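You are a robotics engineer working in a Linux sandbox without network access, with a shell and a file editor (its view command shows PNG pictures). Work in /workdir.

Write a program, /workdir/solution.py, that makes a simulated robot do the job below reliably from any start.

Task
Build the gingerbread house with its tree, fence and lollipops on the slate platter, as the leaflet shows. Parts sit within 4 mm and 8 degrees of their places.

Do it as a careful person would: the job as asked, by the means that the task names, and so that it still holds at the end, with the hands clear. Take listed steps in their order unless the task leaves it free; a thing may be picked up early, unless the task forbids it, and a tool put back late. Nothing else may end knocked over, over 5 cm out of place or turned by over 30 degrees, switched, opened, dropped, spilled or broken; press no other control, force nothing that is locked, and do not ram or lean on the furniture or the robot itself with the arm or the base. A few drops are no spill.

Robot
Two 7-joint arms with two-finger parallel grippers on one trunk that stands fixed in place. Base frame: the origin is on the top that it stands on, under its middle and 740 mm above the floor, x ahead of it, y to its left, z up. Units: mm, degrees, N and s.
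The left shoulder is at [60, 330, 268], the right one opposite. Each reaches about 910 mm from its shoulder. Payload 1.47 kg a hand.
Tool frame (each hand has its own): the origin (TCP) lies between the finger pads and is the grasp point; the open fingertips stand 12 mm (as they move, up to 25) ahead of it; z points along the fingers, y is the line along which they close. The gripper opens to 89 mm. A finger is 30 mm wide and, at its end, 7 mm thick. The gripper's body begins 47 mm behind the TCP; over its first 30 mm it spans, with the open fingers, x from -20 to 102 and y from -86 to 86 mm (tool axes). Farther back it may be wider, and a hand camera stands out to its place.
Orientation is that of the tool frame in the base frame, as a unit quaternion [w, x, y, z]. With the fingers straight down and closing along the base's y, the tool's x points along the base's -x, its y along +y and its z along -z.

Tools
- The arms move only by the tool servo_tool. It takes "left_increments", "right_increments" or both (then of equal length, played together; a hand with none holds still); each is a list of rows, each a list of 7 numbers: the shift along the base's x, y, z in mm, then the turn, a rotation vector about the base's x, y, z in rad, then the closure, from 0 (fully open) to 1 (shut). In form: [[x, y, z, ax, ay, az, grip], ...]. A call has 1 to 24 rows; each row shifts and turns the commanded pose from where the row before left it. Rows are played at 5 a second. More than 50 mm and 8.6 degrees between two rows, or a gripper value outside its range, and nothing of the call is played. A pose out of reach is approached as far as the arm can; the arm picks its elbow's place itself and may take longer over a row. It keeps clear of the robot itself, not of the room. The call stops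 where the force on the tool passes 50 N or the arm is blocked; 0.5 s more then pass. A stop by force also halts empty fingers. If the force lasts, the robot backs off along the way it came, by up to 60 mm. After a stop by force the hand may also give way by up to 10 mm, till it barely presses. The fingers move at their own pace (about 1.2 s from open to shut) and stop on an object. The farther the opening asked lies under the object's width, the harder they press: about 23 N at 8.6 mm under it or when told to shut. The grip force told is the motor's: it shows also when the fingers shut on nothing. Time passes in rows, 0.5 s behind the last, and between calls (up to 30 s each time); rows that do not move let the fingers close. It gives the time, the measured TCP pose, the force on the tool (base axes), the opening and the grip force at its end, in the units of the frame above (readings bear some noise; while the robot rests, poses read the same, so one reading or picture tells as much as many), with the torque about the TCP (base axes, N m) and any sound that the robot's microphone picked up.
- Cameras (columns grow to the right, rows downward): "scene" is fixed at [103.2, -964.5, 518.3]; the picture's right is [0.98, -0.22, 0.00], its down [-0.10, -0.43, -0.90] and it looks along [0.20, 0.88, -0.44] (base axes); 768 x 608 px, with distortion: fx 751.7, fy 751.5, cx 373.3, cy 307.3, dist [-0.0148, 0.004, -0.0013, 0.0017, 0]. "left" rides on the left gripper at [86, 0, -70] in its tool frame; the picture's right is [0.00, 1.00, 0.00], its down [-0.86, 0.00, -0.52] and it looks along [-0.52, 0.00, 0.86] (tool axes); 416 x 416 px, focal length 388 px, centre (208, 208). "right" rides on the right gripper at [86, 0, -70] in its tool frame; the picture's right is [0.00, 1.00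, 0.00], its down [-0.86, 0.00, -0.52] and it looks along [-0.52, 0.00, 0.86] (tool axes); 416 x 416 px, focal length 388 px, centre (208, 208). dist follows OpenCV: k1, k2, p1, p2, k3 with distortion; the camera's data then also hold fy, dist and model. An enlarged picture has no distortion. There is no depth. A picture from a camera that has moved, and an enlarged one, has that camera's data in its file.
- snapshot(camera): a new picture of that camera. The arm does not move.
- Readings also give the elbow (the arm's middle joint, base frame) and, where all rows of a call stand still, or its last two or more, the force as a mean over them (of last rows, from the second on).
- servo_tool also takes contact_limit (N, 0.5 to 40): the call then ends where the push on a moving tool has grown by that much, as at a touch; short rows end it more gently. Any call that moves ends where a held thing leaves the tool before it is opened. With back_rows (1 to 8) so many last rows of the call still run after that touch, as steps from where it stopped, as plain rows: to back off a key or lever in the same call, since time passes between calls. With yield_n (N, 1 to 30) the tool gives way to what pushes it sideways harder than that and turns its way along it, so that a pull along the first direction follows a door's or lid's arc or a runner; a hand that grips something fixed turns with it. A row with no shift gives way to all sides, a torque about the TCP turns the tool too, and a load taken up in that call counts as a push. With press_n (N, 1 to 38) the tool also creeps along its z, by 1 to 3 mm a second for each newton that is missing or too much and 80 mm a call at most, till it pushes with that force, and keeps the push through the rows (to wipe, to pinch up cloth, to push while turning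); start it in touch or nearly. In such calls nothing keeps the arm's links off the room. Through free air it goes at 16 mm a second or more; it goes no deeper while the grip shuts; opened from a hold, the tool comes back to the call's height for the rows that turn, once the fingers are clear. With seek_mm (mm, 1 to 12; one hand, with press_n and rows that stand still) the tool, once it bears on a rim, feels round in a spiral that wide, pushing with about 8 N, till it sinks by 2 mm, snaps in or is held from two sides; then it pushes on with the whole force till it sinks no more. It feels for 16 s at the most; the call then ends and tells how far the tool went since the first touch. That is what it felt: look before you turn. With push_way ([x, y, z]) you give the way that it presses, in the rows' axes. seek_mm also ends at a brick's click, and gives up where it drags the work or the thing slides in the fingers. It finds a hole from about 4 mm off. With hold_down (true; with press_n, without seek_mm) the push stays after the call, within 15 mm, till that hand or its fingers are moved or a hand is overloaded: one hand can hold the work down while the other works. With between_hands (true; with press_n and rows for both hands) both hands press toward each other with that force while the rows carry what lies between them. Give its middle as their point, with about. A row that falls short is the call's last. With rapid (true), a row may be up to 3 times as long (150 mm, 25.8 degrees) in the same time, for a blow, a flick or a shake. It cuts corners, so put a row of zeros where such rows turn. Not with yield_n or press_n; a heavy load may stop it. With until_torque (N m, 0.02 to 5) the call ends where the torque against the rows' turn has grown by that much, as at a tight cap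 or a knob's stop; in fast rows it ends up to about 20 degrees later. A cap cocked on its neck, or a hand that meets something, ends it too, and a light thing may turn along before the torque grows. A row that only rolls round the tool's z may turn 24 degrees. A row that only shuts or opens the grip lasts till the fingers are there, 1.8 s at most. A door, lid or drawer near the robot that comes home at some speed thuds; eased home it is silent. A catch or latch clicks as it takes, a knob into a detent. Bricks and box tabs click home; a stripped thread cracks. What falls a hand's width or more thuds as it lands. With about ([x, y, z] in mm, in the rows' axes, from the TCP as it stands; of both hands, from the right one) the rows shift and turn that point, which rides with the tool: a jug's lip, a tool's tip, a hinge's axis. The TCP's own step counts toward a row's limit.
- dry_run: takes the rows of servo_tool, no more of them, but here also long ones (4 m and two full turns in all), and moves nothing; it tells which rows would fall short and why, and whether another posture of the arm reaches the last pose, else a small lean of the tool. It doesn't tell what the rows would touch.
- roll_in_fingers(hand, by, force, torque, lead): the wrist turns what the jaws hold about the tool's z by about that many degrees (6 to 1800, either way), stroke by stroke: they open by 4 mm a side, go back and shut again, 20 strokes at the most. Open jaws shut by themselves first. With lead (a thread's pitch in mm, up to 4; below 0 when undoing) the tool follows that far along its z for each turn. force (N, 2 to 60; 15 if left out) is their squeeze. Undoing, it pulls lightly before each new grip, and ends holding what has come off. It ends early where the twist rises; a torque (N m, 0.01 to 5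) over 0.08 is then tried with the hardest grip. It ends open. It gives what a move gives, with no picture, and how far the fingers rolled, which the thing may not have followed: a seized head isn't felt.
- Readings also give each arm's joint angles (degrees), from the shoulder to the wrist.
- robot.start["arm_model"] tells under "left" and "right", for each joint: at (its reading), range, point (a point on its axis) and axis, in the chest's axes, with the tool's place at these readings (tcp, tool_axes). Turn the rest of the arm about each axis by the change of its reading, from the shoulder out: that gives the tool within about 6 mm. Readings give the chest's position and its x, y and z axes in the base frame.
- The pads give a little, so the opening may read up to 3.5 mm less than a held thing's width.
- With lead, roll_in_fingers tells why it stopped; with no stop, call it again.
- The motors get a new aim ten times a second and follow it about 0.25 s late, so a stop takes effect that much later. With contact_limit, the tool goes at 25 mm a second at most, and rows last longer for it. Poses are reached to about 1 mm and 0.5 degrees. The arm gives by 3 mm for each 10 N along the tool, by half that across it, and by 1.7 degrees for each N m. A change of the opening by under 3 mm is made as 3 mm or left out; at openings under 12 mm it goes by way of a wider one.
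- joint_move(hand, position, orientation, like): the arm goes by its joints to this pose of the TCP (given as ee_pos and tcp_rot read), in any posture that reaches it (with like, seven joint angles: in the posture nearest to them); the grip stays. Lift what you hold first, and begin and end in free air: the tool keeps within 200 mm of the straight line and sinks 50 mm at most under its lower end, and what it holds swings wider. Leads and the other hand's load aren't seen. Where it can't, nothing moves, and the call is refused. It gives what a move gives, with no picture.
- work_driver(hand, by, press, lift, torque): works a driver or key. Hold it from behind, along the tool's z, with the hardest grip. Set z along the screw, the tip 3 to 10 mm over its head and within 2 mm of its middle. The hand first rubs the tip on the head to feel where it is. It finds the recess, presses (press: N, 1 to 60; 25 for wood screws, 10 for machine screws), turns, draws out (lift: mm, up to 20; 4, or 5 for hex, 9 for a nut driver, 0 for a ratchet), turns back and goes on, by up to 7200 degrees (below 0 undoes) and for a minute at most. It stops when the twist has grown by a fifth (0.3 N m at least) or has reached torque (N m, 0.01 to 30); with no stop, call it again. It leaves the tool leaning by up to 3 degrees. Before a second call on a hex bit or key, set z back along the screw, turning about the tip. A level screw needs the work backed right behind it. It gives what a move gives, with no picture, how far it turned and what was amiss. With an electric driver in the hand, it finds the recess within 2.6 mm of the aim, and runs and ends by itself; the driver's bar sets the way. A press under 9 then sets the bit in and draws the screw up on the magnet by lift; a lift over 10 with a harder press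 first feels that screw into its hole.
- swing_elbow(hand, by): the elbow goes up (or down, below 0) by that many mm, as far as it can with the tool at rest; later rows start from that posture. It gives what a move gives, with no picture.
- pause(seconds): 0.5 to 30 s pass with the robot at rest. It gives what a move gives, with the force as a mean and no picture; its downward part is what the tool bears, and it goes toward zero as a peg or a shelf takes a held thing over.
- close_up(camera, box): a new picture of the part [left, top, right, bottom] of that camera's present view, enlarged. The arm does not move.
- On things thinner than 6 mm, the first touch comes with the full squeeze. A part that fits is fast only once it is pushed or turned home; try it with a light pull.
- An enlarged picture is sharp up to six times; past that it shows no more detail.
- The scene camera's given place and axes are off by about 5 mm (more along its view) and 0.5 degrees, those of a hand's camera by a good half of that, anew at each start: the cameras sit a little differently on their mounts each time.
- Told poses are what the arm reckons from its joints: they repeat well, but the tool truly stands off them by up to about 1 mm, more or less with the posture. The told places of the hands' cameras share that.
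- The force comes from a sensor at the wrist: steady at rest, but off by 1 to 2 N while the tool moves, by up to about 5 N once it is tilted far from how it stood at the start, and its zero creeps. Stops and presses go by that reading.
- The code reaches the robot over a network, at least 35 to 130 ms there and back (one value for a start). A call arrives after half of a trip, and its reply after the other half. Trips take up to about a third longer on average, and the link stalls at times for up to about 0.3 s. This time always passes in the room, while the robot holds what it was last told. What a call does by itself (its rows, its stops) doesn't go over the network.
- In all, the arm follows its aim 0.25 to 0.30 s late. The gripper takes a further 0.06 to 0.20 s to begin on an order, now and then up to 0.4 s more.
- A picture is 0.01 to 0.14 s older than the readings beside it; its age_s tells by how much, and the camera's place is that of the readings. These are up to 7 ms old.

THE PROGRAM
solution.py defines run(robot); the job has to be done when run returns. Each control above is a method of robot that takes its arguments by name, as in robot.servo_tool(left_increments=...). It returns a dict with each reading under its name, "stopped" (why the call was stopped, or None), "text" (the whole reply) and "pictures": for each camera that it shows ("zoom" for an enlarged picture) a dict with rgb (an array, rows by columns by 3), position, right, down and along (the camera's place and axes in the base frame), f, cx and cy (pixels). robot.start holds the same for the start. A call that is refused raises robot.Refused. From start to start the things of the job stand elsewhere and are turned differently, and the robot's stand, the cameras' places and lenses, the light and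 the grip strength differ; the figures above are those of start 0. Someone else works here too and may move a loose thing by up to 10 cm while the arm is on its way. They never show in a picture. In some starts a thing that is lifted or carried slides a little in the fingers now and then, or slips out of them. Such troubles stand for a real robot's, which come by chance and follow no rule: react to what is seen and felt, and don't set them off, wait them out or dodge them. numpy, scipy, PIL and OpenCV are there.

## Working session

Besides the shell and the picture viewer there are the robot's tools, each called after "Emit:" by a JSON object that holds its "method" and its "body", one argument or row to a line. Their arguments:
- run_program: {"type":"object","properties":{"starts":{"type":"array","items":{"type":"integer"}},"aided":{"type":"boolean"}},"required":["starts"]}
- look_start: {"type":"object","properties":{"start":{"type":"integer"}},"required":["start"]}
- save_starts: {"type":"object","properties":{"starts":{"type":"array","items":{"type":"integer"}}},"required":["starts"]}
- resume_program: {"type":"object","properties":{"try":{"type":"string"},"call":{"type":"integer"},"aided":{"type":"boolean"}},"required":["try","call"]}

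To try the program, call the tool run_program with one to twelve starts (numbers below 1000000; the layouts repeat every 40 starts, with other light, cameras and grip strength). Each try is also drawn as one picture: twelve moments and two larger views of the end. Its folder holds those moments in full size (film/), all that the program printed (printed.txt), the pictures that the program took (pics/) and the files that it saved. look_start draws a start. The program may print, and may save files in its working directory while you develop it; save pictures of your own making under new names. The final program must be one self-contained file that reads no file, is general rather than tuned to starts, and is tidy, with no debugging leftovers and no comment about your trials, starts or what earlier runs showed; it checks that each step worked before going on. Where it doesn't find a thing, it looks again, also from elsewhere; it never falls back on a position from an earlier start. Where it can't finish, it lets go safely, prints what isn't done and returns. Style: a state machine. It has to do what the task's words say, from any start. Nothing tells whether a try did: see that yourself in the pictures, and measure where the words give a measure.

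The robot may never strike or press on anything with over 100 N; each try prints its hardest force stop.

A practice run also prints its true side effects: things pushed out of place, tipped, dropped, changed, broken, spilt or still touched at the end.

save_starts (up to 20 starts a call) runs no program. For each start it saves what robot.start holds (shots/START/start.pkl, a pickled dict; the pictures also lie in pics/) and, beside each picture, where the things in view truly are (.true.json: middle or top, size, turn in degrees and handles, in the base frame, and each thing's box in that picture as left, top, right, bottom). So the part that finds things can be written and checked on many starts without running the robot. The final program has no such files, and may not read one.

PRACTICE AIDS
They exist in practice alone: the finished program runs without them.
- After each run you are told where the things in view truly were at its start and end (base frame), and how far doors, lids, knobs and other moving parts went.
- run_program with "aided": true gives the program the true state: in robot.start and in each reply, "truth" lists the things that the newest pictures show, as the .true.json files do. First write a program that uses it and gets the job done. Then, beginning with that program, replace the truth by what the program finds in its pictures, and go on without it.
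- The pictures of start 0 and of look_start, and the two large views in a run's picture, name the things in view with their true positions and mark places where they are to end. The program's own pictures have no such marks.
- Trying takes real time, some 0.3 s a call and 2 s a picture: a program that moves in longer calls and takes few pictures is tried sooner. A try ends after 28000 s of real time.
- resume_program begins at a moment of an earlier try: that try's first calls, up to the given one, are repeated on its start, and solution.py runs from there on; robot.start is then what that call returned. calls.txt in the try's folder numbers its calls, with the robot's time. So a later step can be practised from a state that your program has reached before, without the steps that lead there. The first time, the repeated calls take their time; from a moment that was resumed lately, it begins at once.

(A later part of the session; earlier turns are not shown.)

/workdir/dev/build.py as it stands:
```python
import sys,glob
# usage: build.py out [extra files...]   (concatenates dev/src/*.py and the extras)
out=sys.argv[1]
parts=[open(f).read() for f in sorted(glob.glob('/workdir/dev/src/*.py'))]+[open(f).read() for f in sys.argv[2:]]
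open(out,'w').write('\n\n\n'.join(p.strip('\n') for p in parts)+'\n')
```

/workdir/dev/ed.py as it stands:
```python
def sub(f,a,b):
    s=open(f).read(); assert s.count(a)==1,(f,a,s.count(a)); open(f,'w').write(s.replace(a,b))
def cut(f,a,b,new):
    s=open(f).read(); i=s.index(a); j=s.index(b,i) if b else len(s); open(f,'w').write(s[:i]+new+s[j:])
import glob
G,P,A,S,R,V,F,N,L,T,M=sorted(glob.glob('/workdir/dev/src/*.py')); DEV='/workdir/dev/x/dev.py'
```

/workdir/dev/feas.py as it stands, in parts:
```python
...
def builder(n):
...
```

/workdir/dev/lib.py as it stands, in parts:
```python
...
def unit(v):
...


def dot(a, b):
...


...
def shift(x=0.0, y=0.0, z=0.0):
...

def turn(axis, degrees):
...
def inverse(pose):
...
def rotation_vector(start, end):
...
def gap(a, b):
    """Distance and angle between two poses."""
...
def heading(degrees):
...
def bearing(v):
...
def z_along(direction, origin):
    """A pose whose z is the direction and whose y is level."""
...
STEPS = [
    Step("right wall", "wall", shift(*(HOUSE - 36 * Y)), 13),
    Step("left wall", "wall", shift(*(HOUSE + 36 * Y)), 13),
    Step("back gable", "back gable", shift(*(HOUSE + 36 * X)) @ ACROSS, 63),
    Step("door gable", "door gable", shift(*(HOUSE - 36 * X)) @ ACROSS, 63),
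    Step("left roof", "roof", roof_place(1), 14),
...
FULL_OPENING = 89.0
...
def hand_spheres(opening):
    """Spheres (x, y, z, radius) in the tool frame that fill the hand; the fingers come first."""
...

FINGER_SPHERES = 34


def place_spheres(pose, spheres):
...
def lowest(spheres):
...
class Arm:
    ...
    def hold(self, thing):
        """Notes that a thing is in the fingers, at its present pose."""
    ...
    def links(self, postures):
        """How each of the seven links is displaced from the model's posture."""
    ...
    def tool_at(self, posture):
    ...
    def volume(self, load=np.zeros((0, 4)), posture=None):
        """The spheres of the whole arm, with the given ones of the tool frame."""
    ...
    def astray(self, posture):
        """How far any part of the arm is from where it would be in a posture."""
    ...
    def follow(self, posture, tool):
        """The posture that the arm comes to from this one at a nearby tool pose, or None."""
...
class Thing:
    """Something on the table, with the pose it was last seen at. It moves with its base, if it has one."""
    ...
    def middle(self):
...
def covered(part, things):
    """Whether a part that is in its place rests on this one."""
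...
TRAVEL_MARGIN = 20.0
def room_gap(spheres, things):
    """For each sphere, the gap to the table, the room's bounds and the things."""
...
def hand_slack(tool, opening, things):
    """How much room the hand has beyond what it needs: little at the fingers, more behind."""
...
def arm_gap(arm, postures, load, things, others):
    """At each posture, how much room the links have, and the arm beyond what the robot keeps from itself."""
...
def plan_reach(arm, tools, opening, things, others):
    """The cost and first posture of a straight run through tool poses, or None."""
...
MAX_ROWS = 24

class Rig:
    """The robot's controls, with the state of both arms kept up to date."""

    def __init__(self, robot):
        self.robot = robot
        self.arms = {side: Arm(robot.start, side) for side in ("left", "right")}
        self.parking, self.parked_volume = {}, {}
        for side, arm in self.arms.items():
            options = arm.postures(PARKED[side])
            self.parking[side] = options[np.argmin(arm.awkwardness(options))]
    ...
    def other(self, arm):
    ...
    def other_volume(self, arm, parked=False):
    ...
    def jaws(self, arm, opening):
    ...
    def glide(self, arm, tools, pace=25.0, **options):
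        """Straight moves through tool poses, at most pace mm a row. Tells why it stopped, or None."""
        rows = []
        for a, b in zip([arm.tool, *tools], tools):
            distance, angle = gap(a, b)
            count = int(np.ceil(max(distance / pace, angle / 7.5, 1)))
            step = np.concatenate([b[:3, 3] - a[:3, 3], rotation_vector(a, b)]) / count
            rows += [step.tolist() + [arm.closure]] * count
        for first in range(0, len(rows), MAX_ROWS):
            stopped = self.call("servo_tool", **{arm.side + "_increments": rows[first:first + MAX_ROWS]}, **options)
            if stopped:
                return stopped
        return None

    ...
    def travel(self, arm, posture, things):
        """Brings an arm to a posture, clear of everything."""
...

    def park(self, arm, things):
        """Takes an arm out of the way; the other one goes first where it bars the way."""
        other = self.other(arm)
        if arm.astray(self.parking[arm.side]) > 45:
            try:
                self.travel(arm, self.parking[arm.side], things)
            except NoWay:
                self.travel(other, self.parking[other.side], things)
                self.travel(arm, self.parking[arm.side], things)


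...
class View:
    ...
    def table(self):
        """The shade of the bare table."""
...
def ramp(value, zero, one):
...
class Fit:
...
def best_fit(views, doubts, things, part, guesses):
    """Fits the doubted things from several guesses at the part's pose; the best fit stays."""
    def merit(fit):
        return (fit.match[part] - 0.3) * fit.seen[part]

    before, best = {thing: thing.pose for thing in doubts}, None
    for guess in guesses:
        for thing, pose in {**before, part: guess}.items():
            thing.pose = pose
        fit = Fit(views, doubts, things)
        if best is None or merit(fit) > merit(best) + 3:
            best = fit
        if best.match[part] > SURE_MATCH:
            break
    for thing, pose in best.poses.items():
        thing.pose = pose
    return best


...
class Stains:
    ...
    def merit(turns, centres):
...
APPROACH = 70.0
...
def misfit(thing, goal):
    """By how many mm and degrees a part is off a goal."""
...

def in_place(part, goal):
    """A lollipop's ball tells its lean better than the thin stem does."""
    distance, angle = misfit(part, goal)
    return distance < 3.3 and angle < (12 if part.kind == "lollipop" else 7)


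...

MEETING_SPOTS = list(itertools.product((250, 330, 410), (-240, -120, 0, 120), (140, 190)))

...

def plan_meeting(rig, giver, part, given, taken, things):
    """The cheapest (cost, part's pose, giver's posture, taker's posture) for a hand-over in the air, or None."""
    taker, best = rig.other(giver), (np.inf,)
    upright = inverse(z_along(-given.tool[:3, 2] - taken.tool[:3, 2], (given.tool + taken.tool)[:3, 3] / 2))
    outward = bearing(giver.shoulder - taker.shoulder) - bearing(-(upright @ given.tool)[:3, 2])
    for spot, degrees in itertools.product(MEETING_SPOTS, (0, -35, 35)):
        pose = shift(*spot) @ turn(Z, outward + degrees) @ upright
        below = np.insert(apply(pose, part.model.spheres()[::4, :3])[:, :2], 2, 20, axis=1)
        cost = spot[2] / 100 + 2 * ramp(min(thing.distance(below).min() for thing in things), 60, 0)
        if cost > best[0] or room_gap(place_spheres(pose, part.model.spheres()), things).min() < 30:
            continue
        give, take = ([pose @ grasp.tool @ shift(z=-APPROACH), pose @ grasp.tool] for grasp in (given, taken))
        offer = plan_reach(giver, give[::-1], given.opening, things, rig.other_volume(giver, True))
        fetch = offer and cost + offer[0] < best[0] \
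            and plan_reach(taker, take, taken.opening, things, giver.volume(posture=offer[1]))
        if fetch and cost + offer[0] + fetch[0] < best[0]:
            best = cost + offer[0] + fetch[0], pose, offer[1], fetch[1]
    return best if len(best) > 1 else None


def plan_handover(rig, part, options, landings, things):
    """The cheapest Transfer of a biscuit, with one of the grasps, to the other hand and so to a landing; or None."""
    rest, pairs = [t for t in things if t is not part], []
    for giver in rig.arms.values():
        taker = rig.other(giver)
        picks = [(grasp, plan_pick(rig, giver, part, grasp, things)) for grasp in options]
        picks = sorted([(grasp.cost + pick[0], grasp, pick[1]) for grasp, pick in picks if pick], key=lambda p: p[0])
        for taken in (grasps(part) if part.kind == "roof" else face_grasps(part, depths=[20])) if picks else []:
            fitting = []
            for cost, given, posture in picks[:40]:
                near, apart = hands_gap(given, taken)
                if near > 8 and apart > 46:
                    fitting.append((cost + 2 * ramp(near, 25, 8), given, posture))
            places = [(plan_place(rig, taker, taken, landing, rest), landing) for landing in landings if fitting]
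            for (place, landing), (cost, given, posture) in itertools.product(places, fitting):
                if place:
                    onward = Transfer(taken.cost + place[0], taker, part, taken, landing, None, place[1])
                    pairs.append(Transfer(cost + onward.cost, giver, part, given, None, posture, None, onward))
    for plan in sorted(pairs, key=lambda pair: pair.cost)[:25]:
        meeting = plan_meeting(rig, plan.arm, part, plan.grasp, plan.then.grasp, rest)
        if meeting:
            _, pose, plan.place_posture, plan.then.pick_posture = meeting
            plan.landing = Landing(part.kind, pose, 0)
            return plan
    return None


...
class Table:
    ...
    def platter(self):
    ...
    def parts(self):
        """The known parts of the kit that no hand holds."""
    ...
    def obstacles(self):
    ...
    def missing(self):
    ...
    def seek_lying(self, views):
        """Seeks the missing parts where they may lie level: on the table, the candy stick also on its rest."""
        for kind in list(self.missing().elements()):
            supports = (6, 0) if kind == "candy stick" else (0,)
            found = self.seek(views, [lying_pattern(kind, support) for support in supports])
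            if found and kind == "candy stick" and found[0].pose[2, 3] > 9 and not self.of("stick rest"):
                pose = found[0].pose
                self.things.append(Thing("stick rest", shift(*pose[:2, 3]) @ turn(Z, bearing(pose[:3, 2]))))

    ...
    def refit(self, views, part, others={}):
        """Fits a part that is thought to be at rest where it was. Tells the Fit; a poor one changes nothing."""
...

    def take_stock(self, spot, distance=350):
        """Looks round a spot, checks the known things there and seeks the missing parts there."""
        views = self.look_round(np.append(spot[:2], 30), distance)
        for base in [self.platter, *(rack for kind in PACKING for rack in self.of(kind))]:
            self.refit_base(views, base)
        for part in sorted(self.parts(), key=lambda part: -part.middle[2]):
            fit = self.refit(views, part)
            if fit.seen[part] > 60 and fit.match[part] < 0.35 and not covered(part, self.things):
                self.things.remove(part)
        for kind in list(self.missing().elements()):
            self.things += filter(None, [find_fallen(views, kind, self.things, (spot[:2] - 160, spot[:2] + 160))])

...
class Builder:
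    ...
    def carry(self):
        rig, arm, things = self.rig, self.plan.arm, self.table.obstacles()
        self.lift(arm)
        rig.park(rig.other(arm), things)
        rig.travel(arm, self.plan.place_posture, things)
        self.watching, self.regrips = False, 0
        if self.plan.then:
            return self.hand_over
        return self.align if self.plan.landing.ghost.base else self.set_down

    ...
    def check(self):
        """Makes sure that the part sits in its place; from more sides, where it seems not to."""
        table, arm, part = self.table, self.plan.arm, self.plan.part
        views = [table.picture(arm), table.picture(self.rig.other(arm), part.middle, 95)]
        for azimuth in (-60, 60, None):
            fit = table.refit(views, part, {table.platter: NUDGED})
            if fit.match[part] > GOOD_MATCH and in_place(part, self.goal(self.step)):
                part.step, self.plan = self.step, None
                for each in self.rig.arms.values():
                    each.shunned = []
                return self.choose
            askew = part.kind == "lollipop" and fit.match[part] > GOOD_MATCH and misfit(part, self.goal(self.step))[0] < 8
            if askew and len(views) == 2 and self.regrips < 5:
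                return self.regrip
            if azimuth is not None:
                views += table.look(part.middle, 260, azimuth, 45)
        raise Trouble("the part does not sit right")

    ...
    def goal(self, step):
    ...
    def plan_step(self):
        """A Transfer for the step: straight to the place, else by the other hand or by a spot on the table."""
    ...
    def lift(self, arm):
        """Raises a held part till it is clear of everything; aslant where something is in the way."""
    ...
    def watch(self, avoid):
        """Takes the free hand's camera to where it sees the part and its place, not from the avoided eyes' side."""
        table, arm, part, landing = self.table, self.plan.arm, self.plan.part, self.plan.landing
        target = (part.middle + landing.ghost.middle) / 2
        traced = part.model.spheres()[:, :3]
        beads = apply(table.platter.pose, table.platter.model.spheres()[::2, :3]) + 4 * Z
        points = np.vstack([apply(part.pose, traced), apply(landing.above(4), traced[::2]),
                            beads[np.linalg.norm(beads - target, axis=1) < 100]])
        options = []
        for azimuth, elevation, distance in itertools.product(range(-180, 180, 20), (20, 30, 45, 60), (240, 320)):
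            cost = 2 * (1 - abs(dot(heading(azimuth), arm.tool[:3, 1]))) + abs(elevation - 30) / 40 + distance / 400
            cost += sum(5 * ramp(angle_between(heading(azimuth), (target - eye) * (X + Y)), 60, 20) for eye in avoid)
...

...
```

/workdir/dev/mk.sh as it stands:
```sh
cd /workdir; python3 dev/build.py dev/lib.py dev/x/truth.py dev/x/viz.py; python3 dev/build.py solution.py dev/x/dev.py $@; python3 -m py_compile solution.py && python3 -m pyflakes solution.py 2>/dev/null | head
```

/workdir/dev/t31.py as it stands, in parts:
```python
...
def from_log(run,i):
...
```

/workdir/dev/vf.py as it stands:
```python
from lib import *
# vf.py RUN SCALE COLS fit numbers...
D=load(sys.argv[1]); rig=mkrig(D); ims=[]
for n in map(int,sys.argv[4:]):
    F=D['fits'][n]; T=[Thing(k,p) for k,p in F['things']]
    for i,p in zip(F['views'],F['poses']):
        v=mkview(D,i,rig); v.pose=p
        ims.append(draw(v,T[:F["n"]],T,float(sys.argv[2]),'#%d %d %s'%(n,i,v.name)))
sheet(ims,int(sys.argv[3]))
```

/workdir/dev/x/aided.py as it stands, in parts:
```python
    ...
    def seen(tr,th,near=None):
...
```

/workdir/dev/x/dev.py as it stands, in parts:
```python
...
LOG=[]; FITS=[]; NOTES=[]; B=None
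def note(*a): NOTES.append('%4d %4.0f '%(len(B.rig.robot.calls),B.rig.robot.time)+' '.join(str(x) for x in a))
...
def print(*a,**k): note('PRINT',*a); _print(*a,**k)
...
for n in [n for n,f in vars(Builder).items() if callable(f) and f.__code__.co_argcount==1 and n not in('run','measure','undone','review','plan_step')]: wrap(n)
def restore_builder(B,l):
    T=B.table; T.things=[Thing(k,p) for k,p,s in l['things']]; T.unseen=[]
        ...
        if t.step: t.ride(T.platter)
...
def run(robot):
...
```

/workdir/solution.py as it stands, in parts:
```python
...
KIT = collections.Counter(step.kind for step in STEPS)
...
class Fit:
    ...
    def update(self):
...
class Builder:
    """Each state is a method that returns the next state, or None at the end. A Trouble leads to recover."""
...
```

```bash
cd /workdir/dev && rm -rf src_bak4 && cp -r src src_bak4 && cat > e1.py <<'E'
from ed import *
open(S,'a').write('''

def plan_low_routes(arm, goal, things, others):
    """Yields clear routes (tool poses) to a posture's tool pose; the lower one keeps the held part, the sooner."""
    load, start, end = arm.load(), arm.tool, arm.tool_at(goal)
    across = np.cross(Z, unit((end - start)[:3, 3] * (X + Y)))
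    routes = []
    for bulge, (first, last) in itertools.product((0, -45, 45, -100, 100), ((0, 1), (0.5, 1), (0, 0.5))):
        count = int(max((gap(start, end)[0] + abs(bulge)) / 18, np.abs(goal - arm.joints).max() / (last - first) / 9)) + 3
        shares = np.linspace(0, 1, count)[:, None]
        turned = np.clip((shares - first) / (last - first), 0, 1)
        tools = arm.links(arm.joints + turned * (goal - arm.joints))[6] @ arm.rest
        tools[:, :3, 3] = (start[:3, 3] + shares * (end - start)[:3, 3] + bulge * np.sin(np.pi * shares) * across) * (X + Y)
        spheres = np.array([place_spheres(tool, load) for tool in tools])
        heights = np.maximum(TRAVEL_MARGIN - lowest(spheres), arm.floor - lowest(spheres[:, FINGER_SPHERES + 8:HAND_SPHERES]))
        blocked = np.arange(count)
        while len(blocked) and heights.max() < 300:
            lack = TRAVEL_MARGIN - 1 - room_gap(spheres[blocked] + heights[blocked, None, None] * (0, 0, 1, 0), things).min(1)
            blocked = blocked[lack > 0]
            heights[blocked] += np.maximum(lack[lack > 0], 5)
        if not len(blocked):
            tools[:, 2, 3] = np.max([heights[np.clip(np.arange(count) + i, 0, count - 1)] for i in (-1, 0, 1)], axis=0)
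            falls = tools[:, 2, 3] + lowest(spheres[:, HAND_SPHERES:])
            routes.append((falls.mean() + 0.7 * count, [*tools[1:], end]))
    for _, tools in sorted(routes, key=lambda route: route[0]):
        chain = list(itertools.accumulate(tools, lambda q, tool: q if q is None else arm.follow(q, tool), initial=arm.joints))
        if chain[-1] is not None and arm_gap(arm, np.array(chain[1:]), load, things, others).min() > 0:
            yield tools
''')
sub(A,"FINGER_SPHERES = 34\n","FINGER_SPHERES, HAND_SPHERES = 34, len(hand_spheres(FULL_OPENING))\n")
sub(R,'''            step = np.concatenate([b[:3, 3] - a[:3, 3], rotation_vector(a, b)]) / count
            rows += [step.tolist() + [arm.closure]] * count
''','''            rows += [increment(a, b, count) + [arm.closure]] * count
''')
sub(R,'''class Rig:
''','''def increment(start, end, count=1):
    """The shift and turn of each of so many rows that lead from one pose to another."""
    return (np.concatenate([(end - start)[:3, 3], rotation_vector(start, end)]) / count).tolist()


class Rig:
''')
sub(R,'''    def park(self, arm, things):''','''    def can_follow(self, arm, tools):
        """Whether the robot tells that the arm gets through the tool poses."""
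        stops = [arm.tool, *tools[::-1][::len(tools) // MAX_ROWS + 1][::-1]]
        rows = [increment(a, b) + [arm.closure] for a, b in zip(stops, stops[1:])]
        try:
            return "fall short" not in self.robot.dry_run(**{arm.side + "_increments": rows})["text"]
        except self.robot.Refused:
            return False

    def carry(self, arm, posture, things):
        """Like travel, but where it can, slowly and low: the parts are brittle."""
        routes = itertools.islice(plan_low_routes(arm, posture, things, self.other_volume(arm)), 4)
        tools = next((tools for tools in routes if self.can_follow(arm, tools)), None)
        if tools:
            self.move(arm, tools, 20)
        if not tools or arm.astray(posture) > 70:
            self.travel(arm, posture, things)

    def park(self, arm, things):''')
sub(M,"        rig.travel(arm, self.plan.place_posture, things)\n","        rig.carry(arm, self.plan.place_posture, things)\n")
sub(M,"cost = 2 * (1 - abs(dot(heading","cost = 5 * (1 - abs(dot(heading")
sub(F,"merit(fit) > merit(best) + 3:","merit(fit) > merit(best) + 3 + 0.15 * abs(merit(best)):")
cut(L,"def plan_meeting","def plan_handover",'''def plan_meeting(rig, giver, part, given, taken, things):
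    """The part's pose and the giver's and the taker's posture for a hand-over in the air, low over bare table; or None."""
    taker, options = rig.other(giver), []
    between = z_along(given.tool[:3, 2] - taken.tool[:3, 2], (given.tool + taken.tool)[:3, 3] / 2)
    for spot, degrees, roll in itertools.product(MEETING_SPOTS, (0, -30, 30), range(0, 360, 30)):
        pose = z_along(heading(bearing(taker.shoulder - giver.shoulder) + degrees), spot) @ turn(Z, roll) @ inverse(between)
        rising = max((pose @ grasp.tool)[2, 2] for grasp in (given, taken))
        if rising < 0.2:
            options.append((spot[2] / 60 + 4 * rising + abs(degrees) / 60 + np.linalg.norm(spot - part.middle) / 300, pose))
    below = np.array([(*pose[:2, 3], 35) for _, pose in options])
    costs = [cost for cost, _ in options] + 3 * ramp(np.min([thing.distance(below) for thing in things], axis=0), 90, 20)
    for _, pose in (options[i] for i in np.argsort(costs)):
        if room_gap(place_spheres(pose, part.model.spheres()), things).min() > 25:
            give, take = ([pose @ grasp.tool @ shift(z=-APPROACH), pose @ grasp.tool] for grasp in (given, taken))
            if min(hand_slack(tools[0], 40, things)[1] for tools in (give, take)) > 15:
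                offer = plan_reach(giver, give[::-1], given.opening, things, rig.other_volume(giver, True))
                fetch = offer and plan_reach(taker, take, taken.opening, things, giver.volume(posture=offer[1]))
                if fetch and offer[0] + fetch[0] < 6:
                    return pose, offer[1], fetch[1]
    return None


''')
sub(L,"            _, pose, plan.place_posture, plan.then.pick_posture = meeting","            pose, plan.place_posture, plan.then.pick_posture = meeting")
sub(L,"MEETING_SPOTS = list(itertools.product((250, 330, 410), (-240, -120, 0, 120), (140, 190)))","MEETING_SPOTS = np.array(list(itertools.product((200, 260, 330, 400), (-240, -160, -80, 0, 80), (80, 120, 180))), float)")
sub(L,"key=lambda pair: pair.cost)[:25]:","key=lambda pair: pair.cost)[:12]:")
sub(L,'''def in_place(part, goal):
    """A lollipop's ball tells its lean better than the thin stem does."""
    distance, angle = misfit(part, goal)
    return distance < 3.3 and angle < (12 if part.kind == "lollipop" else 7)
''','''def in_place(part, goal, reach=4.0):
    """A lollipop's ball tells its lean better than the thin stem does."""
    distance, angle = misfit(part, goal)
    return distance < reach and angle < (12 if part.kind == "lollipop" else 7)
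''')
sub(M,"in_place(part, self.goal(self.step)):","in_place(part, self.goal(self.step), 3.3):")
cut(T,"        for part in sorted(self.parts(), key=lambda part: -part.middle[2]):","        for kind in list(self.missing().elements()):\n            self.things +=",'''        for part in sorted(self.parts(), key=lambda part: -part.middle[2]):
            if not (part.step and covered(part, self.things)):
                self.refit_part(views, part)
''')
sub(T,'''    def take_stock(self''','''    def refit_part(self, views, part):
        """Checks a part against the views: it is forgotten if it is gone, and serves no step if it has shifted."""
        before = part.pose
        fit = self.refit(views, part)
        if fit.seen[part] > 60 and fit.match[part] < 0.35:
            self.things.remove(part)
        elif part.step and in_place(part, self.platter.pose @ part.step.pose):
            part.pose = before
        else:
            part.step = None

    def take_stock(self''')
# dev hooks
sub(DEV,"def restore_builder",'''_carry=Rig.carry; _move=Rig.move; DROPS=globals().get('DROPS',{})
def carry(s,arm,posture,things):
    t0=time.process_time(); s.route=None; s.carrying=True
    try: _carry(s,arm,posture,things)
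    finally: s.carrying=False
    if s.route is None: note('   HIGH CARRY')
def move(s,arm,tools,*a,**k):
    if getattr(s,'carrying',0):
        s.route=tools; sp=arm.held.model.spheres()
        f=[lowest(place_spheres(t@arm.grip,sp)) for t in tools]
        share=DROPS.pop(B.step.name,None)
        if share is not None:
            n=int(share*len(tools))+1; _move(s,arm,tools[:n],*a,**k); note('   INJECTED DROP at',arm.held.middle,'fall %.0f'%f[n-1]); s.jaws(arm,arm.opening+10)
        _move(s,arm,tools,*a,**k)
        note('   low carry n %d fall mean %.0f max %.0f astray %.0f'%(len(tools),np.mean(f),max(f),arm.astray(B.plan.place_posture)))
    else: _move(s,arm,tools,*a,**k)
Rig.carry=carry; Rig.move=move
def restore_builder''')
E
python3 e1.py && sh mk.sh && cat > t32.py <<'E'
from t31 import *
np.set_printoptions(precision=1,suppress=True,linewidth=200)
B,D=from_log('036_start2',82); t0=time.time(); p=B.plan_step(); print(p and (p.cost,p.arm.side,p.landing.ghost.pose[:3,3],(p.landing.ghost.pose@p.grasp.tool)[:3,2]),time.time()-t0)
E
python3 t32.py; cat > feas5.py <<'E'
from feas import *
for n in map(int,sys.argv[1:]):
  B=builder(n); things=B.table.things; out=[];tt=0
  for a in B.rig.arms.values(): a.joints=B.rig.parking[a.side]; a.tool=a.tool_at(a.joints)
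  for st in STEPS:
    c=[t for t in things if t.kind==st.kind and t.step is None]; G=B.goal(st); B.step=st
    if not c: out.append('-'); things.append(Thing(st.kind,G)); things[-1].step=st; continue
    p=B.plan_step(); th=p.part; a=p.arm
    a.tool=th.pose@p.grasp.tool; a.joints=a.follow(p.pick_posture,a.tool); a.opening=p.grasp.width; a.hold(th)
    def glide(arm,tools,*x): arm.tool=tools[-1]; arm.joints=arm.follow(arm.joints,arm.tool); th.pose=arm.tool@arm.grip
    B.rig.glide=glide; B.lift(a); t0=time.time()
    r=next(plan_low_routes(a,p.place_posture,B.table.obstacles(),B.rig.other_volume(a)),None); tt+=time.time()-t0
    if r is None: out.append('HIGH(%d)'%np.abs(p.place_posture-a.joints).max())
    else:
      f=[lowest(place_spheres(t@a.grip,th.model.spheres())) for t in r]; out.append('%d/%d'%(np.mean(f),len(r)))
    a.held=None; a.joints=B.rig.parking[a.side]; a.tool=a.tool_at(a.joints)
    th.pose=G; th.step=st
  print('%-3d'%n,*out,'%.0fs'%tt,flush=True)
E
python3 feas5.py 0 1 2 3 16 22 29
```

```text
(np.float64(0.8630080775052422), 'right', array([ 200. , -247.3,  180. ]), array([-0.,  1.,  0.])) 16.931864023208618
0   43/30 42/30 71/20 61/19 36/25 50/19 67/23 45/25 45/29 41/26 42/41 30/17 7s
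1   40/33 40/33 60/22 58/22 38/25 HIGH(235) 70/20 45/25 59/15 40/25 38/32 30/21 7s
2   42/30 40/30 54/20 62/19 52/17 46/19 69/21 45/23 44/18 39/22 98/22 26/13 7s
3   40/32 40/15 68/21 52/21 48/20 44/29 67/21 38/27 46/18 36/29 32/18 29/30 7s
16  41/33 40/12 56/22 59/22 47/20 48/16 72/19 45/26 60/15 41/27 26/18 34/15 7s
22  42/19 42/33 42/20 57/22 64/26 63/22 65/24 46/24 46/16 34/24 42/39 48/24 7s
29  42/30 42/30 58/19 61/19 45/19 HIGH(213) 70/19 44/24 57/15 31/17 44/28 45/10 8s
```

```bash
cd /workdir/dev && cat > x/exp13.py <<'E'
def experiment(B):
    rng=np.random.default_rng(int(abs(sum(B.rig.robot.start['left_ee_pos']))*10)+SEED)
    DROPS.update({s.name:rng.uniform(0,0.85) for s in STEPS if rng.uniform()<0.4})
    note('DROPS',DROPS); B.run()
SEED=0
E
cat >> x/dev.py <<'E'
_review=Builder.review
def review(s):
    _review(s); tr=[l for l in LOG[-8:] if l['truth']]
    seen={}
    for l in tr:
        for t in l['truth']:
            if 'middle' in t and any(w in t['name'] for w in ('wall','gable','roof','stick','tree','fence','lolli')) and 'holder' not in t['name']: seen[(t['name'],tuple(np.round(np.array(t['middle'])/3)))]=t
    for t in seen.values():
        d=min([np.linalg.norm(p.middle-t['middle']) for p in s.table.things if p.kind in KIT and p.kind.split()[-1][:4] in t['name']] or [999])
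        if d>(9 if 'roof' in t['name'] or 'lolli' in t['name'] else 4): note('   TRUTH off %.0f'%d,t['name'],t['middle'],'tilt',t.get('tilt'))
Builder.review=review
E
sh mk.sh dev/x/exp13.py; cd ..; python3 -c "import solution" && tail -3 solution.py
```

```text
    DROPS.update({s.name:rng.uniform(0,0.85) for s in STEPS if rng.uniform()<0.4})
    note('DROPS',DROPS); B.run()
SEED=0
```

Emit:
{"method": "run_program", "body": {
  "starts": [0,1,4],
  "aided": true
}}

```text
start 0: the program ran to its end; ended at 917 s after 517 calls; force stops 0; side effects: none; picture: runs/037_start0/film.png
truly, at the start (base frame, mm): slate platter middle [383.0, -109.0, 12.0], turned -90.0 degrees; gingerbread side wall middle [360.0, 117.0, 36.0], turned -96.0 degrees; gingerbread side wall middle [398.0, 113.0, 36.0], turned -96.0 degrees; gingerbread door gable middle [435.0, 108.0, 52.0], turned -96.0 degrees; gingerbread back gable middle [473.0, 104.0, 52.0], turned -96.0 degrees; gingerbread roof panel middle [109.0, 56.0, 11.0], turned -175.0 degrees; gingerbread roof panel middle [233.0, -358.0, 11.0], turned 91.0 degrees; striped candy stick middle [215.0, -131.0, 12.0], turned -21.0 degrees; forked tree biscuit middle [424.0, -332.0, 37.0], turned -90.0 degrees; pointed tree biscuit middle [462.0, -332.0, 45.0], turned -90.0 degrees; fence biscuit middle [386.0, -332.0, 26.0], turned -90.0 degrees; orange lollipop middle [489.0, -454.0, 6.0], turned 160.0 degrees; orange lollipop middle [217.0, -240.0, 6.0], turned 144.0 degrees; gingerbread leaflet middle [626.0, -91.0, 133.0], turned -86.0 degrees; wall biscuit holder middle [416.0, 110.0, 9.0], turned -96.0 degrees; stick rest middle [215.0, -131.0, 6.0], turned -111.0 degrees
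truly, at the end (base frame, mm): slate platter middle [383.0, -109.0, 12.0], turned -91.0 degrees; gingerbread side wall middle [402.0, -100.0, 40.0], turned 179.0 degrees; gingerbread side wall middle [402.0, -28.0, 40.0], turned 179.0 degrees; gingerbread door gable middle [366.0, -63.0, 56.0], turned -90.0 degrees; gingerbread back gable middle [438.0, -64.0, 56.0], turned -90.0 degrees; gingerbread roof panel middle [401.0, -32.0, 90.0], turned 89.0 degrees; gingerbread roof panel middle [402.0, -96.0, 90.0], turned 89.0 degrees; striped candy stick middle [401.0, -64.0, 107.0], turned -91.0 degrees; forked tree biscuit middle [404.0, -333.0, 33.0], turned -90.0 degrees; pointed tree biscuit middle [462.0, -333.0, 45.0], turned -90.0 degrees; fence biscuit middle [384.0, -331.0, 26.0], turned -90.0 degrees; orange lollipop middle [489.0, -454.0, 6.0], turned 160.0 degrees; orange lollipop middle [217.0, -240.0, 6.0], turned 144.0 degrees; green biscuit cutter middle [380.0, 330.0, 16.0], turned 25.0 degrees; stoneware crock middle [360.0, 465.0, 22.0], turned -90.0 degrees; purple biscuit cutter middle [260.0, 350.0, 16.0], turned -90.0 degrees
forked tree: the part has left the fingers
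forked tree: the fingers did not get to the part
forked tree: the fingers did not get to the part
forked tree: the part has left the fingers
forked tree: the fingers did not get to the part
forked tree: the fingers did not get to the part
forked tree: the part has left the fingers
forked tree: the fingers did not get to the part
forked tree: the fingers did not get to the part
forked tree: the fingers did not get to the part
Not done: forked tree, pointed tree, fence, left lollipop, right lollipop.

start 1: the program ran to its end; ended at 1681 s after 920 calls; force stops 0; side effects: none; picture: runs/037_start1/film.png
truly, at the start (base frame, mm): slate platter middle [398.0, -120.0, 12.0], turned -90.0 degrees; gingerbread side wall middle [368.0, 96.0, 36.0], turned -75.0 degrees; gingerbread side wall middle [405.0, 106.0, 36.0], turned -75.0 degrees; gingerbread door gable middle [441.0, 116.0, 52.0], turned -75.0 degrees; gingerbread back gable middle [478.0, 126.0, 52.0], turned -75.0 degrees; gingerbread roof panel middle [116.0, 3.0, 11.0], turned 12.0 degrees; gingerbread roof panel middle [179.0, -320.0, 11.0], turned 151.0 degrees; striped candy stick middle [238.0, -160.0, 12.0], turned 7.0 degrees; forked tree biscuit middle [424.0, -332.0, 37.0], turned -90.0 degrees; pointed tree biscuit middle [462.0, -332.0, 45.0], turned -90.0 degrees; fence biscuit middle [386.0, -332.0, 26.0], turned -90.0 degrees; orange lollipop middle [395.0, -414.0, 10.0], turned -22.0 degrees; orange lollipop middle [268.0, -310.0, 6.0], turned -6.0 degrees; garden biscuit holder middle [405.0, -332.0, 12.0], turned -90.0 degrees; gingerbread leaflet middle [636.0, -93.0, 133.0], turned -92.0 degrees; wall biscuit holder middle [423.0, 111.0, 9.0], turned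 -75.0 degrees
truly, at the end (base frame, mm): slate platter middle [398.0, -120.0, 12.0], turned -90.0 degrees; gingerbread side wall middle [416.0, -111.0, 40.0], turned -180.0 degrees; gingerbread side wall middle [415.0, -40.0, 40.0], turned -180.0 degrees; gingerbread door gable middle [380.0, -75.0, 56.0], turned -89.0 degrees; gingerbread back gable middle [451.0, -75.0, 56.0], turned 90.0 degrees; gingerbread roof panel middle [416.0, -43.0, 90.0], turned -90.0 degrees; gingerbread roof panel middle [415.0, -107.0, 90.0], turned -90.0 degrees; striped candy stick middle [415.0, -75.0, 107.0], turned -90.0 degrees; forked tree biscuit middle [433.0, -198.0, 41.0], turned -90.0 degrees; pointed tree biscuit middle [433.0, -199.0, 49.0], turned 180.0 degrees; fence biscuit middle [347.0, -195.0, 30.0], turned 89.0 degrees; orange lollipop middle [333.0, -114.0, 38.0], turned -112.0 degrees; orange lollipop middle [332.0, -36.0, 38.0], turned 22.0 degrees; purple biscuit cutter middle [260.0, 350.0, 16.0], turned -90.0 degrees; red biscuit cutter middle [255.0, 465.0, 16.0], turned -44.0 degrees; wooden lid middle [495.0, 390.0, 18.0], turned -90.0 degrees
right wall: the part has left the fingers
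back gable: the part has left the fingers
left roof: the part has left the fingers
right roof: the part has left the fingers
candy stick: the part has left the fingers
pointed tree: the part has left the fingers
pointed tree: the part does not line up with its place
fence: the part has left the fingers
left lollipop: the part has left the fingers
right lollipop: the part has left the fingers
The house is built.

start 4: the program ran to its end; ended at 1145 s after 636 calls; force stops 0; side effects: none; picture: runs/037_start4/film.png
truly, at the start (base frame, mm): slate platter middle [370.0, -110.0, 12.0], turned -90.0 degrees; gingerbread side wall middle [331.0, 145.0, 36.0], turned -105.0 degrees; gingerbread side wall middle [368.0, 136.0, 36.0], turned -105.0 degrees; gingerbread door gable middle [405.0, 126.0, 52.0], turned -105.0 degrees; gingerbread back gable middle [441.0, 116.0, 52.0], turned -105.0 degrees; gingerbread roof panel middle [186.0, -233.0, 11.0], turned 122.0 degrees; striped candy stick middle [243.0, -73.0, 12.0], turned -9.0 degrees; forked tree biscuit middle [424.0, -332.0, 37.0], turned -90.0 degrees; pointed tree biscuit middle [462.0, -332.0, 45.0], turned -90.0 degrees; fence biscuit middle [386.0, -332.0, 26.0], turned -90.0 degrees; orange lollipop middle [314.0, -418.0, 6.0], turned 22.0 degrees; orange lollipop middle [474.0, -234.0, 6.0], turned -127.0 degrees; gingerbread leaflet middle [628.0, -65.0, 133.0], turned -90.0 degrees; wall biscuit holder middle [386.0, 131.0, 9.0], turned -105.0 degrees; garden biscuit holder middle [405.0, -332.0, 12.0], turned -90.0 degrees; stick rest middle [243.0, -73.0, 6.0], turned -99.0 degrees
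truly, at the end (base frame, mm): slate platter middle [370.0, -110.0, 12.0], turned -90.0 degrees; gingerbread side wall middle [388.0, -101.0, 40.0], turned 0.0 degrees; gingerbread side wall middle [387.0, -29.0, 40.0], turned 180.0 degrees; gingerbread door gable middle [352.0, -65.0, 56.0], turned -89.0 degrees; gingerbread back gable middle [423.0, -65.0, 56.0], turned -90.0 degrees; gingerbread roof panel middle [388.0, -33.0, 90.0], turned -90.0 degrees; gingerbread roof panel middle [388.0, -97.0, 90.0], turned -90.0 degrees; striped candy stick middle [388.0, -65.0, 107.0], turned 90.0 degrees; forked tree biscuit middle [405.0, -188.0, 41.0], turned -90.0 degrees; pointed tree biscuit middle [404.0, -187.0, 49.0], turned -1.0 degrees; fence biscuit middle [318.0, -184.0, 30.0], turned -90.0 degrees; orange lollipop middle [305.0, -26.0, 38.0], turned 112.0 degrees; orange lollipop middle [305.0, -106.0, 38.0], turned 167.0 degrees; green biscuit cutter middle [380.0, 330.0, 16.0], turned 25.0 degrees; stoneware crock middle [360.0, 465.0, 22.0], turned -90.0 degrees; purple biscuit cutter middle [260.0, 350.0, 16.0], turned -90.0 degrees
right wall: the part has left the fingers
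fence: the part has left the fingers
left lollipop: the part has left the fingers
The house is built.
```

```bash
cd /workdir && cat > dev/n.sh <<'E'
#!/bin/sh
# brief notes: n.sh RUN
grep -v "fit#\|stem margin\| align  cpu\|pick open\|insert open" /workdir/runs/$1/notes.txt | sed 's/np.float64//g; s/array//g; s/  */ /g' | cut -c1-${2:-150}
E
chmod +x dev/n.sh; dev/n.sh 037_start0 | sed -n '/== forked/,$p'; echo; dev/n.sh 037_start1
```

```text
 293 500 == forked tree right cost 1.4 width 6 
 302 514 PRINT forked tree: the part has left the fingers
 319 542 fallen#40 forked tree (([ 403.3, -333.4, 32. ]), ([0.6, 0. , 0.8]), ([-0.8, 0. , 0.6])) cpu 3
 319 542 == forked tree right cost 4.8 width 44 HANDOVER
 327 564 PRINT forked tree: the fingers did not get to the part
 342 589 == forked tree right cost 4.8 width 44 HANDOVER
 348 604 PRINT forked tree: the fingers did not get to the part
 363 628 == forked tree right cost 5.0 width 44 HANDOVER
 371 645 STOPPED servo_tool stopped in row 3 (right hand): the held thing left the tool; the commanded pose is now the measured one
 371 645 PRINT forked tree: the part has left the fingers
 387 670 fallen#53 forked tree (([ 403.6, -334.4, 32.6]), ([ 0.6, -0. , 0.8]), ([-0.8, -0. , 0.6])) cpu 2
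 387 670 == forked tree right cost 5.4 width 44 HANDOVER
 393 687 PRINT forked tree: the fingers did not get to the part
 408 711 == forked tree right cost 6.0 width 44 HANDOVER
 414 726 PRINT forked tree: the fingers did not get to the part
 429 750 == forked tree right cost 4.8 width 44 HANDOVER
 437 767 STOPPED servo_tool stopped in row 3 (right hand): the held thing left the tool; the commanded pose is now the measured one
 437 767 PRINT forked tree: the part has left the fingers
 453 791 fallen#66 forked tree (([ 403.6, -334. , 32.6]), ([ 0.6, -0. , 0.8]), ([-0.8, -0. , 0.6])) cpu 3
 453 791 == forked tree right cost 5.1 width 44 HANDOVER
 459 809 PRINT forked tree: the fingers did not get to the part
 474 832 == forked tree right cost 6.7 width 44 HANDOVER
 480 847 PRINT forked tree: the fingers did not get to the part
 495 872 == forked tree right cost 8.0 width 44 HANDOVER
 501 887 PRINT forked tree: the fingers did not get to the part
 517 917 PRINT Not done: forked tree, pointed tree, fence, left lollipop, right lollipop.

 0 0 DROPS {'right wall': 0.7884959878761013, 'back gable': 0.5104581696009232, 'left roof': 0.05431860805120115, 'candy stick': 0.5358137924724209, '
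 50 114 survey cpu 50
 50 114 == right wall left cost 0.4 width 6 
 61 159 INJECTED DROP at [361.2 -90.2 71.9] fall 43
 62 160 PRINT right wall: the part has left the fingers
 78 193 fallen#5 wall (([360.2, -90.7, 39.8]), ([-0.3, 1. , 0. ]), ([-0., -0., 1.])) cpu 3
 78 193 search cpu 9
 78 193 == right wall left cost 0.3 width 6 
 89 215 low carry n 8 fall mean 40 max 43 astray 12
 110 237 check misfit 0.6 0.6 cpu 0
 110 237 == left wall left cost 1.8 width 6 
 121 258 low carry n 16 fall mean 39 max 48 astray 17
 142 280 check misfit 1.2 1.8 cpu 0
 142 280 == back gable left cost 0.3 width 6 
 153 298 INJECTED DROP at [507.1 7.2 77.4] fall 34
 154 299 PRINT back gable: the part has left the fingers
 172 334 fallen#21 back gable None cpu 3
 206 410 fallen#25 back gable None cpu 2
 218 435 fallen#29 back gable (([506.9, -4.6, 43.4]), ([1., 0., 0.]), ([-0., -0., 1.])) cpu 3
 218 435 search cpu 25
 218 435 == back gable left cost 0.3 width 6 
 231 470 low carry n 41 fall mean 50 max 92 astray 54
 255 504 check misfit 1.1 0.3 cpu 0
 255 504 == door gable left cost 0.3 width 6 
 267 526 low carry n 20 fall mean 54 max 92 astray 10
 293 566 check misfit 0.8 0.7 cpu 0
 293 566 == left roof right cost 2.1 width 16 
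 304 585 INJECTED DROP at [144.4 27.1 31.8] fall 20
 305 586 PRINT left roof: the part has left the fingers
 322 627 fallen#44 roof None cpu 4
 342 668 search cpu 23
 342 668 == left roof right cost 1.1 width 16 
 353 689 low carry n 21 fall mean 42 max 88 astray 43
 374 720 check misfit 1.1 0.5 cpu 0
 374 720 == right roof left cost 5.3 width 16 
 388 751 REFUSED joint_move it found no way there; nothing moved
 389 755 STOPPED joint_move stopped (left hand): the held thing left the tool; the commanded pose is now the measured one
 389 755 PRINT right roof: the part has left the fingers
 411 816 fallen#55 roof (([ 188.3, -299.2, 10.5]), ([-0., -0., 1.]), ([-0.9, 0.4, -0. ])) cpu 3
 411 816 search cpu 30
 411 816 == right roof right cost 4.8 width 16 
 422 839 low carry n 18 fall mean 48 max 89 astray 25
 443 865 check misfit 1.2 0.5 cpu 0
 443 865 == candy stick left cost 0.0 width 12 
 454 886 INJECTED DROP at [ 381.2 -197.8 48.8] fall 42
 455 886 PRINT candy stick: the part has left the fingers
 473 915 fallen#65 candy stick (([ 383.4, -198.8, 21.6]), ([ 0., -1., 0.]), ([-1. , -0. , 0.1])) cpu 2
 473 915 == candy stick left cost 0.5 width 12 
 485 947 low carry n 23 fall mean 81 max 131 astray 35
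 506 970 check misfit 0.8 0.2 cpu 0
 506 970 == forked tree right cost 1.1 width 6 
 517 987 low carry n 10 fall mean 42 max 42 astray 16
 539 1013 check misfit 0.6 1.5 cpu 0
 539 1013 == pointed tree right cost 2.0 width 6 
 551 1030 INJECTED DROP at [ 449.1 -323.3 77.7] fall 41
 552 1032 PRINT pointed tree: the part has left the fingers
 569 1059 fallen#80 pointed tree (([ 420.3, -301.8, 19.6]), ([-0., 0., 1.]), ([-0.8, 0.6, -0. ])) cpu 3
 569 1059 == pointed tree right cost 4.6 width 57 HANDOVER
 582 1095 low carry n 31 fall mean 50 max 73 astray 4
 593 1110 hand_over open 5.2 squeeze 26.8 cpu 1
 598 1122 low carry n 27 fall mean 41 max 97 astray 4
 624 1163 PRINT pointed tree: the part does not line up with its place
 642 1193 low carry n 8 fall mean 78 max 92 astray 36
 675 1245 check misfit 0.9 0.4 cpu 0
 675 1245 == fence right cost 0.6 width 6 
 688 1267 INJECTED DROP at [ 350.3 -210.4 59.8] fall 43
 689 1268 PRINT fence: the part has left the fingers
 706 1296 fallen#101 fence (([ 350. , -209.1, 36.8]), ([1., 0., 0.]), ([-0., -0., 1.])) cpu 2
 706 1296 == fence left cost 0.3 width 6 
 720 1333 low carry n 22 fall mean 33 max 42 astray 75
 743 1359 check misfit 1.1 1.9 cpu 0
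 743 1359 == left lollipop right cost 1.9 width 19 
 756 1382 INJECTED DROP at [ 236.8 -232.6 46.5] fall 31
 757 1384 PRINT left lollipop: the part has left the fingers
 775 1413 fallen#112 lollipop (([ 229.5, -253.6, 6.6]), ([ 1. , -0.2, -0. ]), ([-0.2, -1. , 0.2])) cpu 4
 775 1413 search cpu 8
 775 1413 == left lollipop right cost 2.0 width 19 
 788 1441 low carry n 26 fall mean 29 max 53 astray 100
 813 1471 check misfit 6.1 9.4 TRUE tilt [80, 10] cpu 0
 826 1488 check misfit 3.1 4.5 TRUE tilt [80, 4] cpu 0
 826 1488 choose cpu 27
 826 1488 == right lollipop left cost 2.7 width 19 RELAY
 840 1538 INJECTED DROP at [ 145.5 -134.2 36.5] fall 26
 841 1539 PRINT right lollipop: the part has left the fingers
 858 1576 fallen#124 lollipop (([ 106.9, -123.7, 6.6]), ([0.3, 1. , 0. ]), ([ 0.9, -0.3, 0.2])) cpu 4
 858 1576 search cpu 13
 858 1576 == right lollipop left cost 1.6 width 19 
 873 1610 low carry n 16 fall mean 30 max 53 astray 65
 905 1647 check misfit 3.2 4.9 TRUE tilt [4, 5] cpu 0
 918 1675 inspect cpu 11
 920 1681 PRINT The house is built.
```

```bash
cd /workdir/dev && grep "fit#" ../runs/037_start0/notes.txt | sed -n '/^ 3[1-7]/p' | grep -v "wall ra\|garden\| P m" | cut -c1-120; python3 vf.py 037_start0 1 4 40 41; python3 t16.py 037_start0 323 329 right | grep "^[0-9]* [a-z_]* right [0-9]" | cut -c1-200;  python3 t16.py 037_start0 366 372 right | grep "^[0-9]* [a-z_]* right [0-9]" | cut -c1-200
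```

```text
 325  559    fit#41 [82] forked  m0.62/42 [ 0.3 -0.2  0. ] [0.  0.  0.4] 
 346  599    fit#45 [87] forked  m0.70/43 [ 0.4 -0.1 -0.1] [-0.  -0.2 -0.3] 
 367  638    fit#49 [92] forked  m0.59/43 [ 0.3  0.1 -0.1] [-0.1 -0.2 -0.3] 
323 pause right 559.4 [447.7, -333.5, 112.2] z [-0.58, -0.01, -0.82] y [-0.0, -1.0, 0.01] F [0.3, 0.5, -0.1] 54.1 0.0 None []
325 servo_tool right 560.2 [438.8, -332.8, 100.3] z [-0.58, -0.0, -0.81] y [0.01, -1.0, -0.0] F [0.2, 0.4, 0.0] 53.7 0.0 None []
326 servo_tool right 563.8 [410.6, -332.9, 59.9] z [-0.58, -0.01, -0.82] y [0.0, -1.0, 0.01] F [0.1, 0.5, 1.1] 53.7 0.0 stopped in row 14 (right hand): the force on the tool changed by as much as was 
327 servo_tool right 564.8 [410.7, -332.9, 60.0] z [-0.58, -0.01, -0.82] y [0.0, -1.0, 0.01] F [0.3, 0.5, 0.5] 61.9 0.0 None []
328 servo_tool right 566.6 [450.8, -331.9, 116.2] z [-0.58, -0.01, -0.82] y [0.0, -1.0, 0.01] F [0.2, 0.3, -0.1] 61.5 0.0 None []
367 servo_tool right 639.3 [439.0, -333.8, 100.6] z [-0.58, 0.0, -0.82] y [0.0, -1.0, -0.01] F [0.0, 0.2, 0.0] 54.1 0.2 None []
368 servo_tool right 642.7 [406.4, -334.4, 56.0] z [-0.58, 0.01, -0.82] y [-0.01, -1.0, -0.0] F [0.2, 0.6, 0.3] 53.7 0.0 None []
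369 servo_tool right 643.9 [406.5, -334.4, 56.4] z [-0.57, 0.01, -0.82] y [-0.01, -1.0, -0.0] F [-0.8, -0.1, 1.8] 44.5 4.3 None []
370 servo_tool right 644.9 [405.8, -334.4, 81.6] z [-0.57, 0.01, -0.82] y [-0.01, -1.0, -0.0] F [-0.1, 0.5, 0.0] 41.5 0.0 stopped in row 3 (right hand): the held thing left the tool; the commanded pos
371 servo_tool right 645.9 [406.2, -334.5, 81.4] z [-0.57, 0.01, -0.82] y [-0.01, -1.0, -0.0] F [-0.3, 0.5, -0.1] 50.0 0.1 None []
```

View /workdir/dev/m1.png

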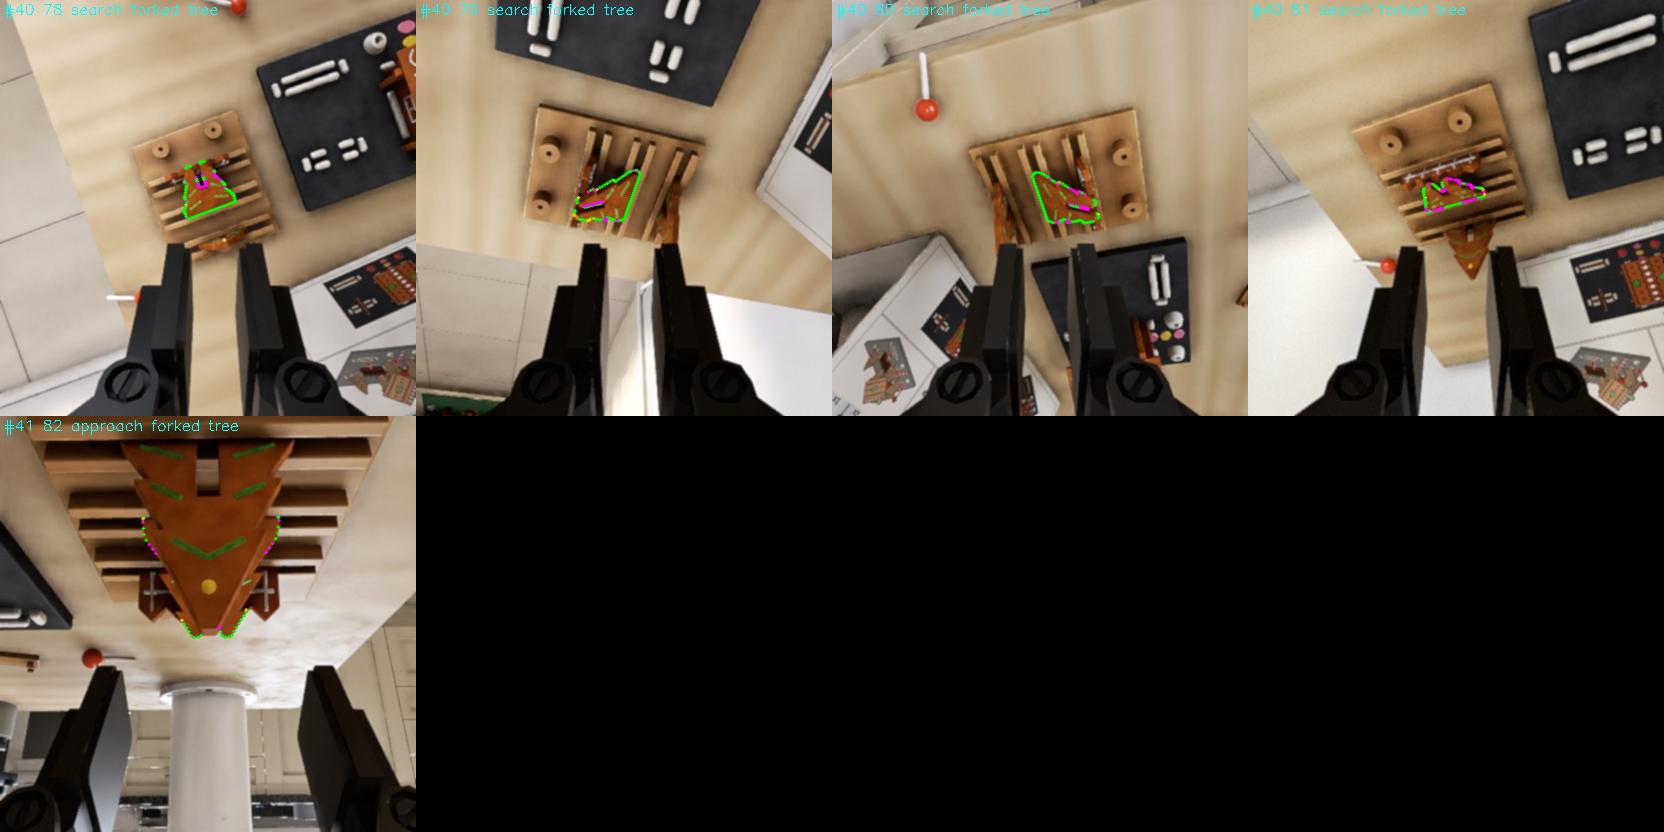

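```bash
cd /workdir/dev && python3 vf.py 037_start1 1 4 21 44; grep "fit#\|stem" ../runs/037_start1/notes.txt | awk '$1>=590 && $1<=675' | grep -v "wall ra\|garden" | cut -c1-140
```

```text
 603 1128    fit#83 [138, 139] P m0.95/771 [-0.  -0.7] | pointed m0.68/106 [-0.6 -0.  -0.2] [-0.1  0.7  0.5] 
 608 1136    fit#84 [140, 141] P m0.95/789 [ 0.1 -0.2] | pointed m0.56/93 [-0.4 -0.1 -2.6] [0.2 2.  0.6] 
 613 1143    fit#85 [142, 143] P m0.95/787 [-0.  0.] | pointed m0.63/89 [0.6 0.1 2.4] [ 0.2 -2.   0.8] 
 618 1151    fit#86 [144, 145] P m0.94/777 [0.  0.1] | pointed m0.57/97 [-0.9 -0.1 -3. ] [-0.   2.4 -0.1] 
 623 1158    fit#87 [146, 147] P m0.94/792 [-0.1 -0. ] | pointed m0.64/86 [1.6 0.  1.6] [-0.  -2.9  0.5] 
 639 1184    fit#88 [148, 149, 150] P m0.92/1242 [0.4 0.5] 
 647 1198    fit#91 [151, 152] P m0.95/768 [-0.2 -0.3] | pointed m0.74/106 [-0.4 -0.1  1.5] [-0.   0.3  0.2] 
 652 1203    fit#92 [153, 154] P m0.96/765 [ 0. -0.] | pointed m0.47/98 [-1.  -0.1 -3.6] [-0.4  2.9 -0.1] 
 657 1213    fit#93 [153, 154, 155] P m0.96/1025 [-0.1  0.2] | pointed m0.68/198 [ 0.2 -0.1 -0.7] [-0.5 -0.5 -1.9] 
 662 1221    fit#94 [156, 157] P m0.91/515 [-0.2  0. ] | pointed m0.80/191 [-0.3  0.2  0.5] [ 0.3  0.  -0.9] 
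 669 1236    fit#95 [158, 159] P m0.93/307 [ 0.  -0.2] | pointed m0.56/157 [-0.1  0.2  0.5] [0.9 0.2 1.5] 
 675 1245    fit#96 [160, 161] P m0.92/537 [-0.1  0. ] | pointed m0.69/259 [ 0.1 -0.1 -0.2] [-0.7  0.2  1.3] 
```

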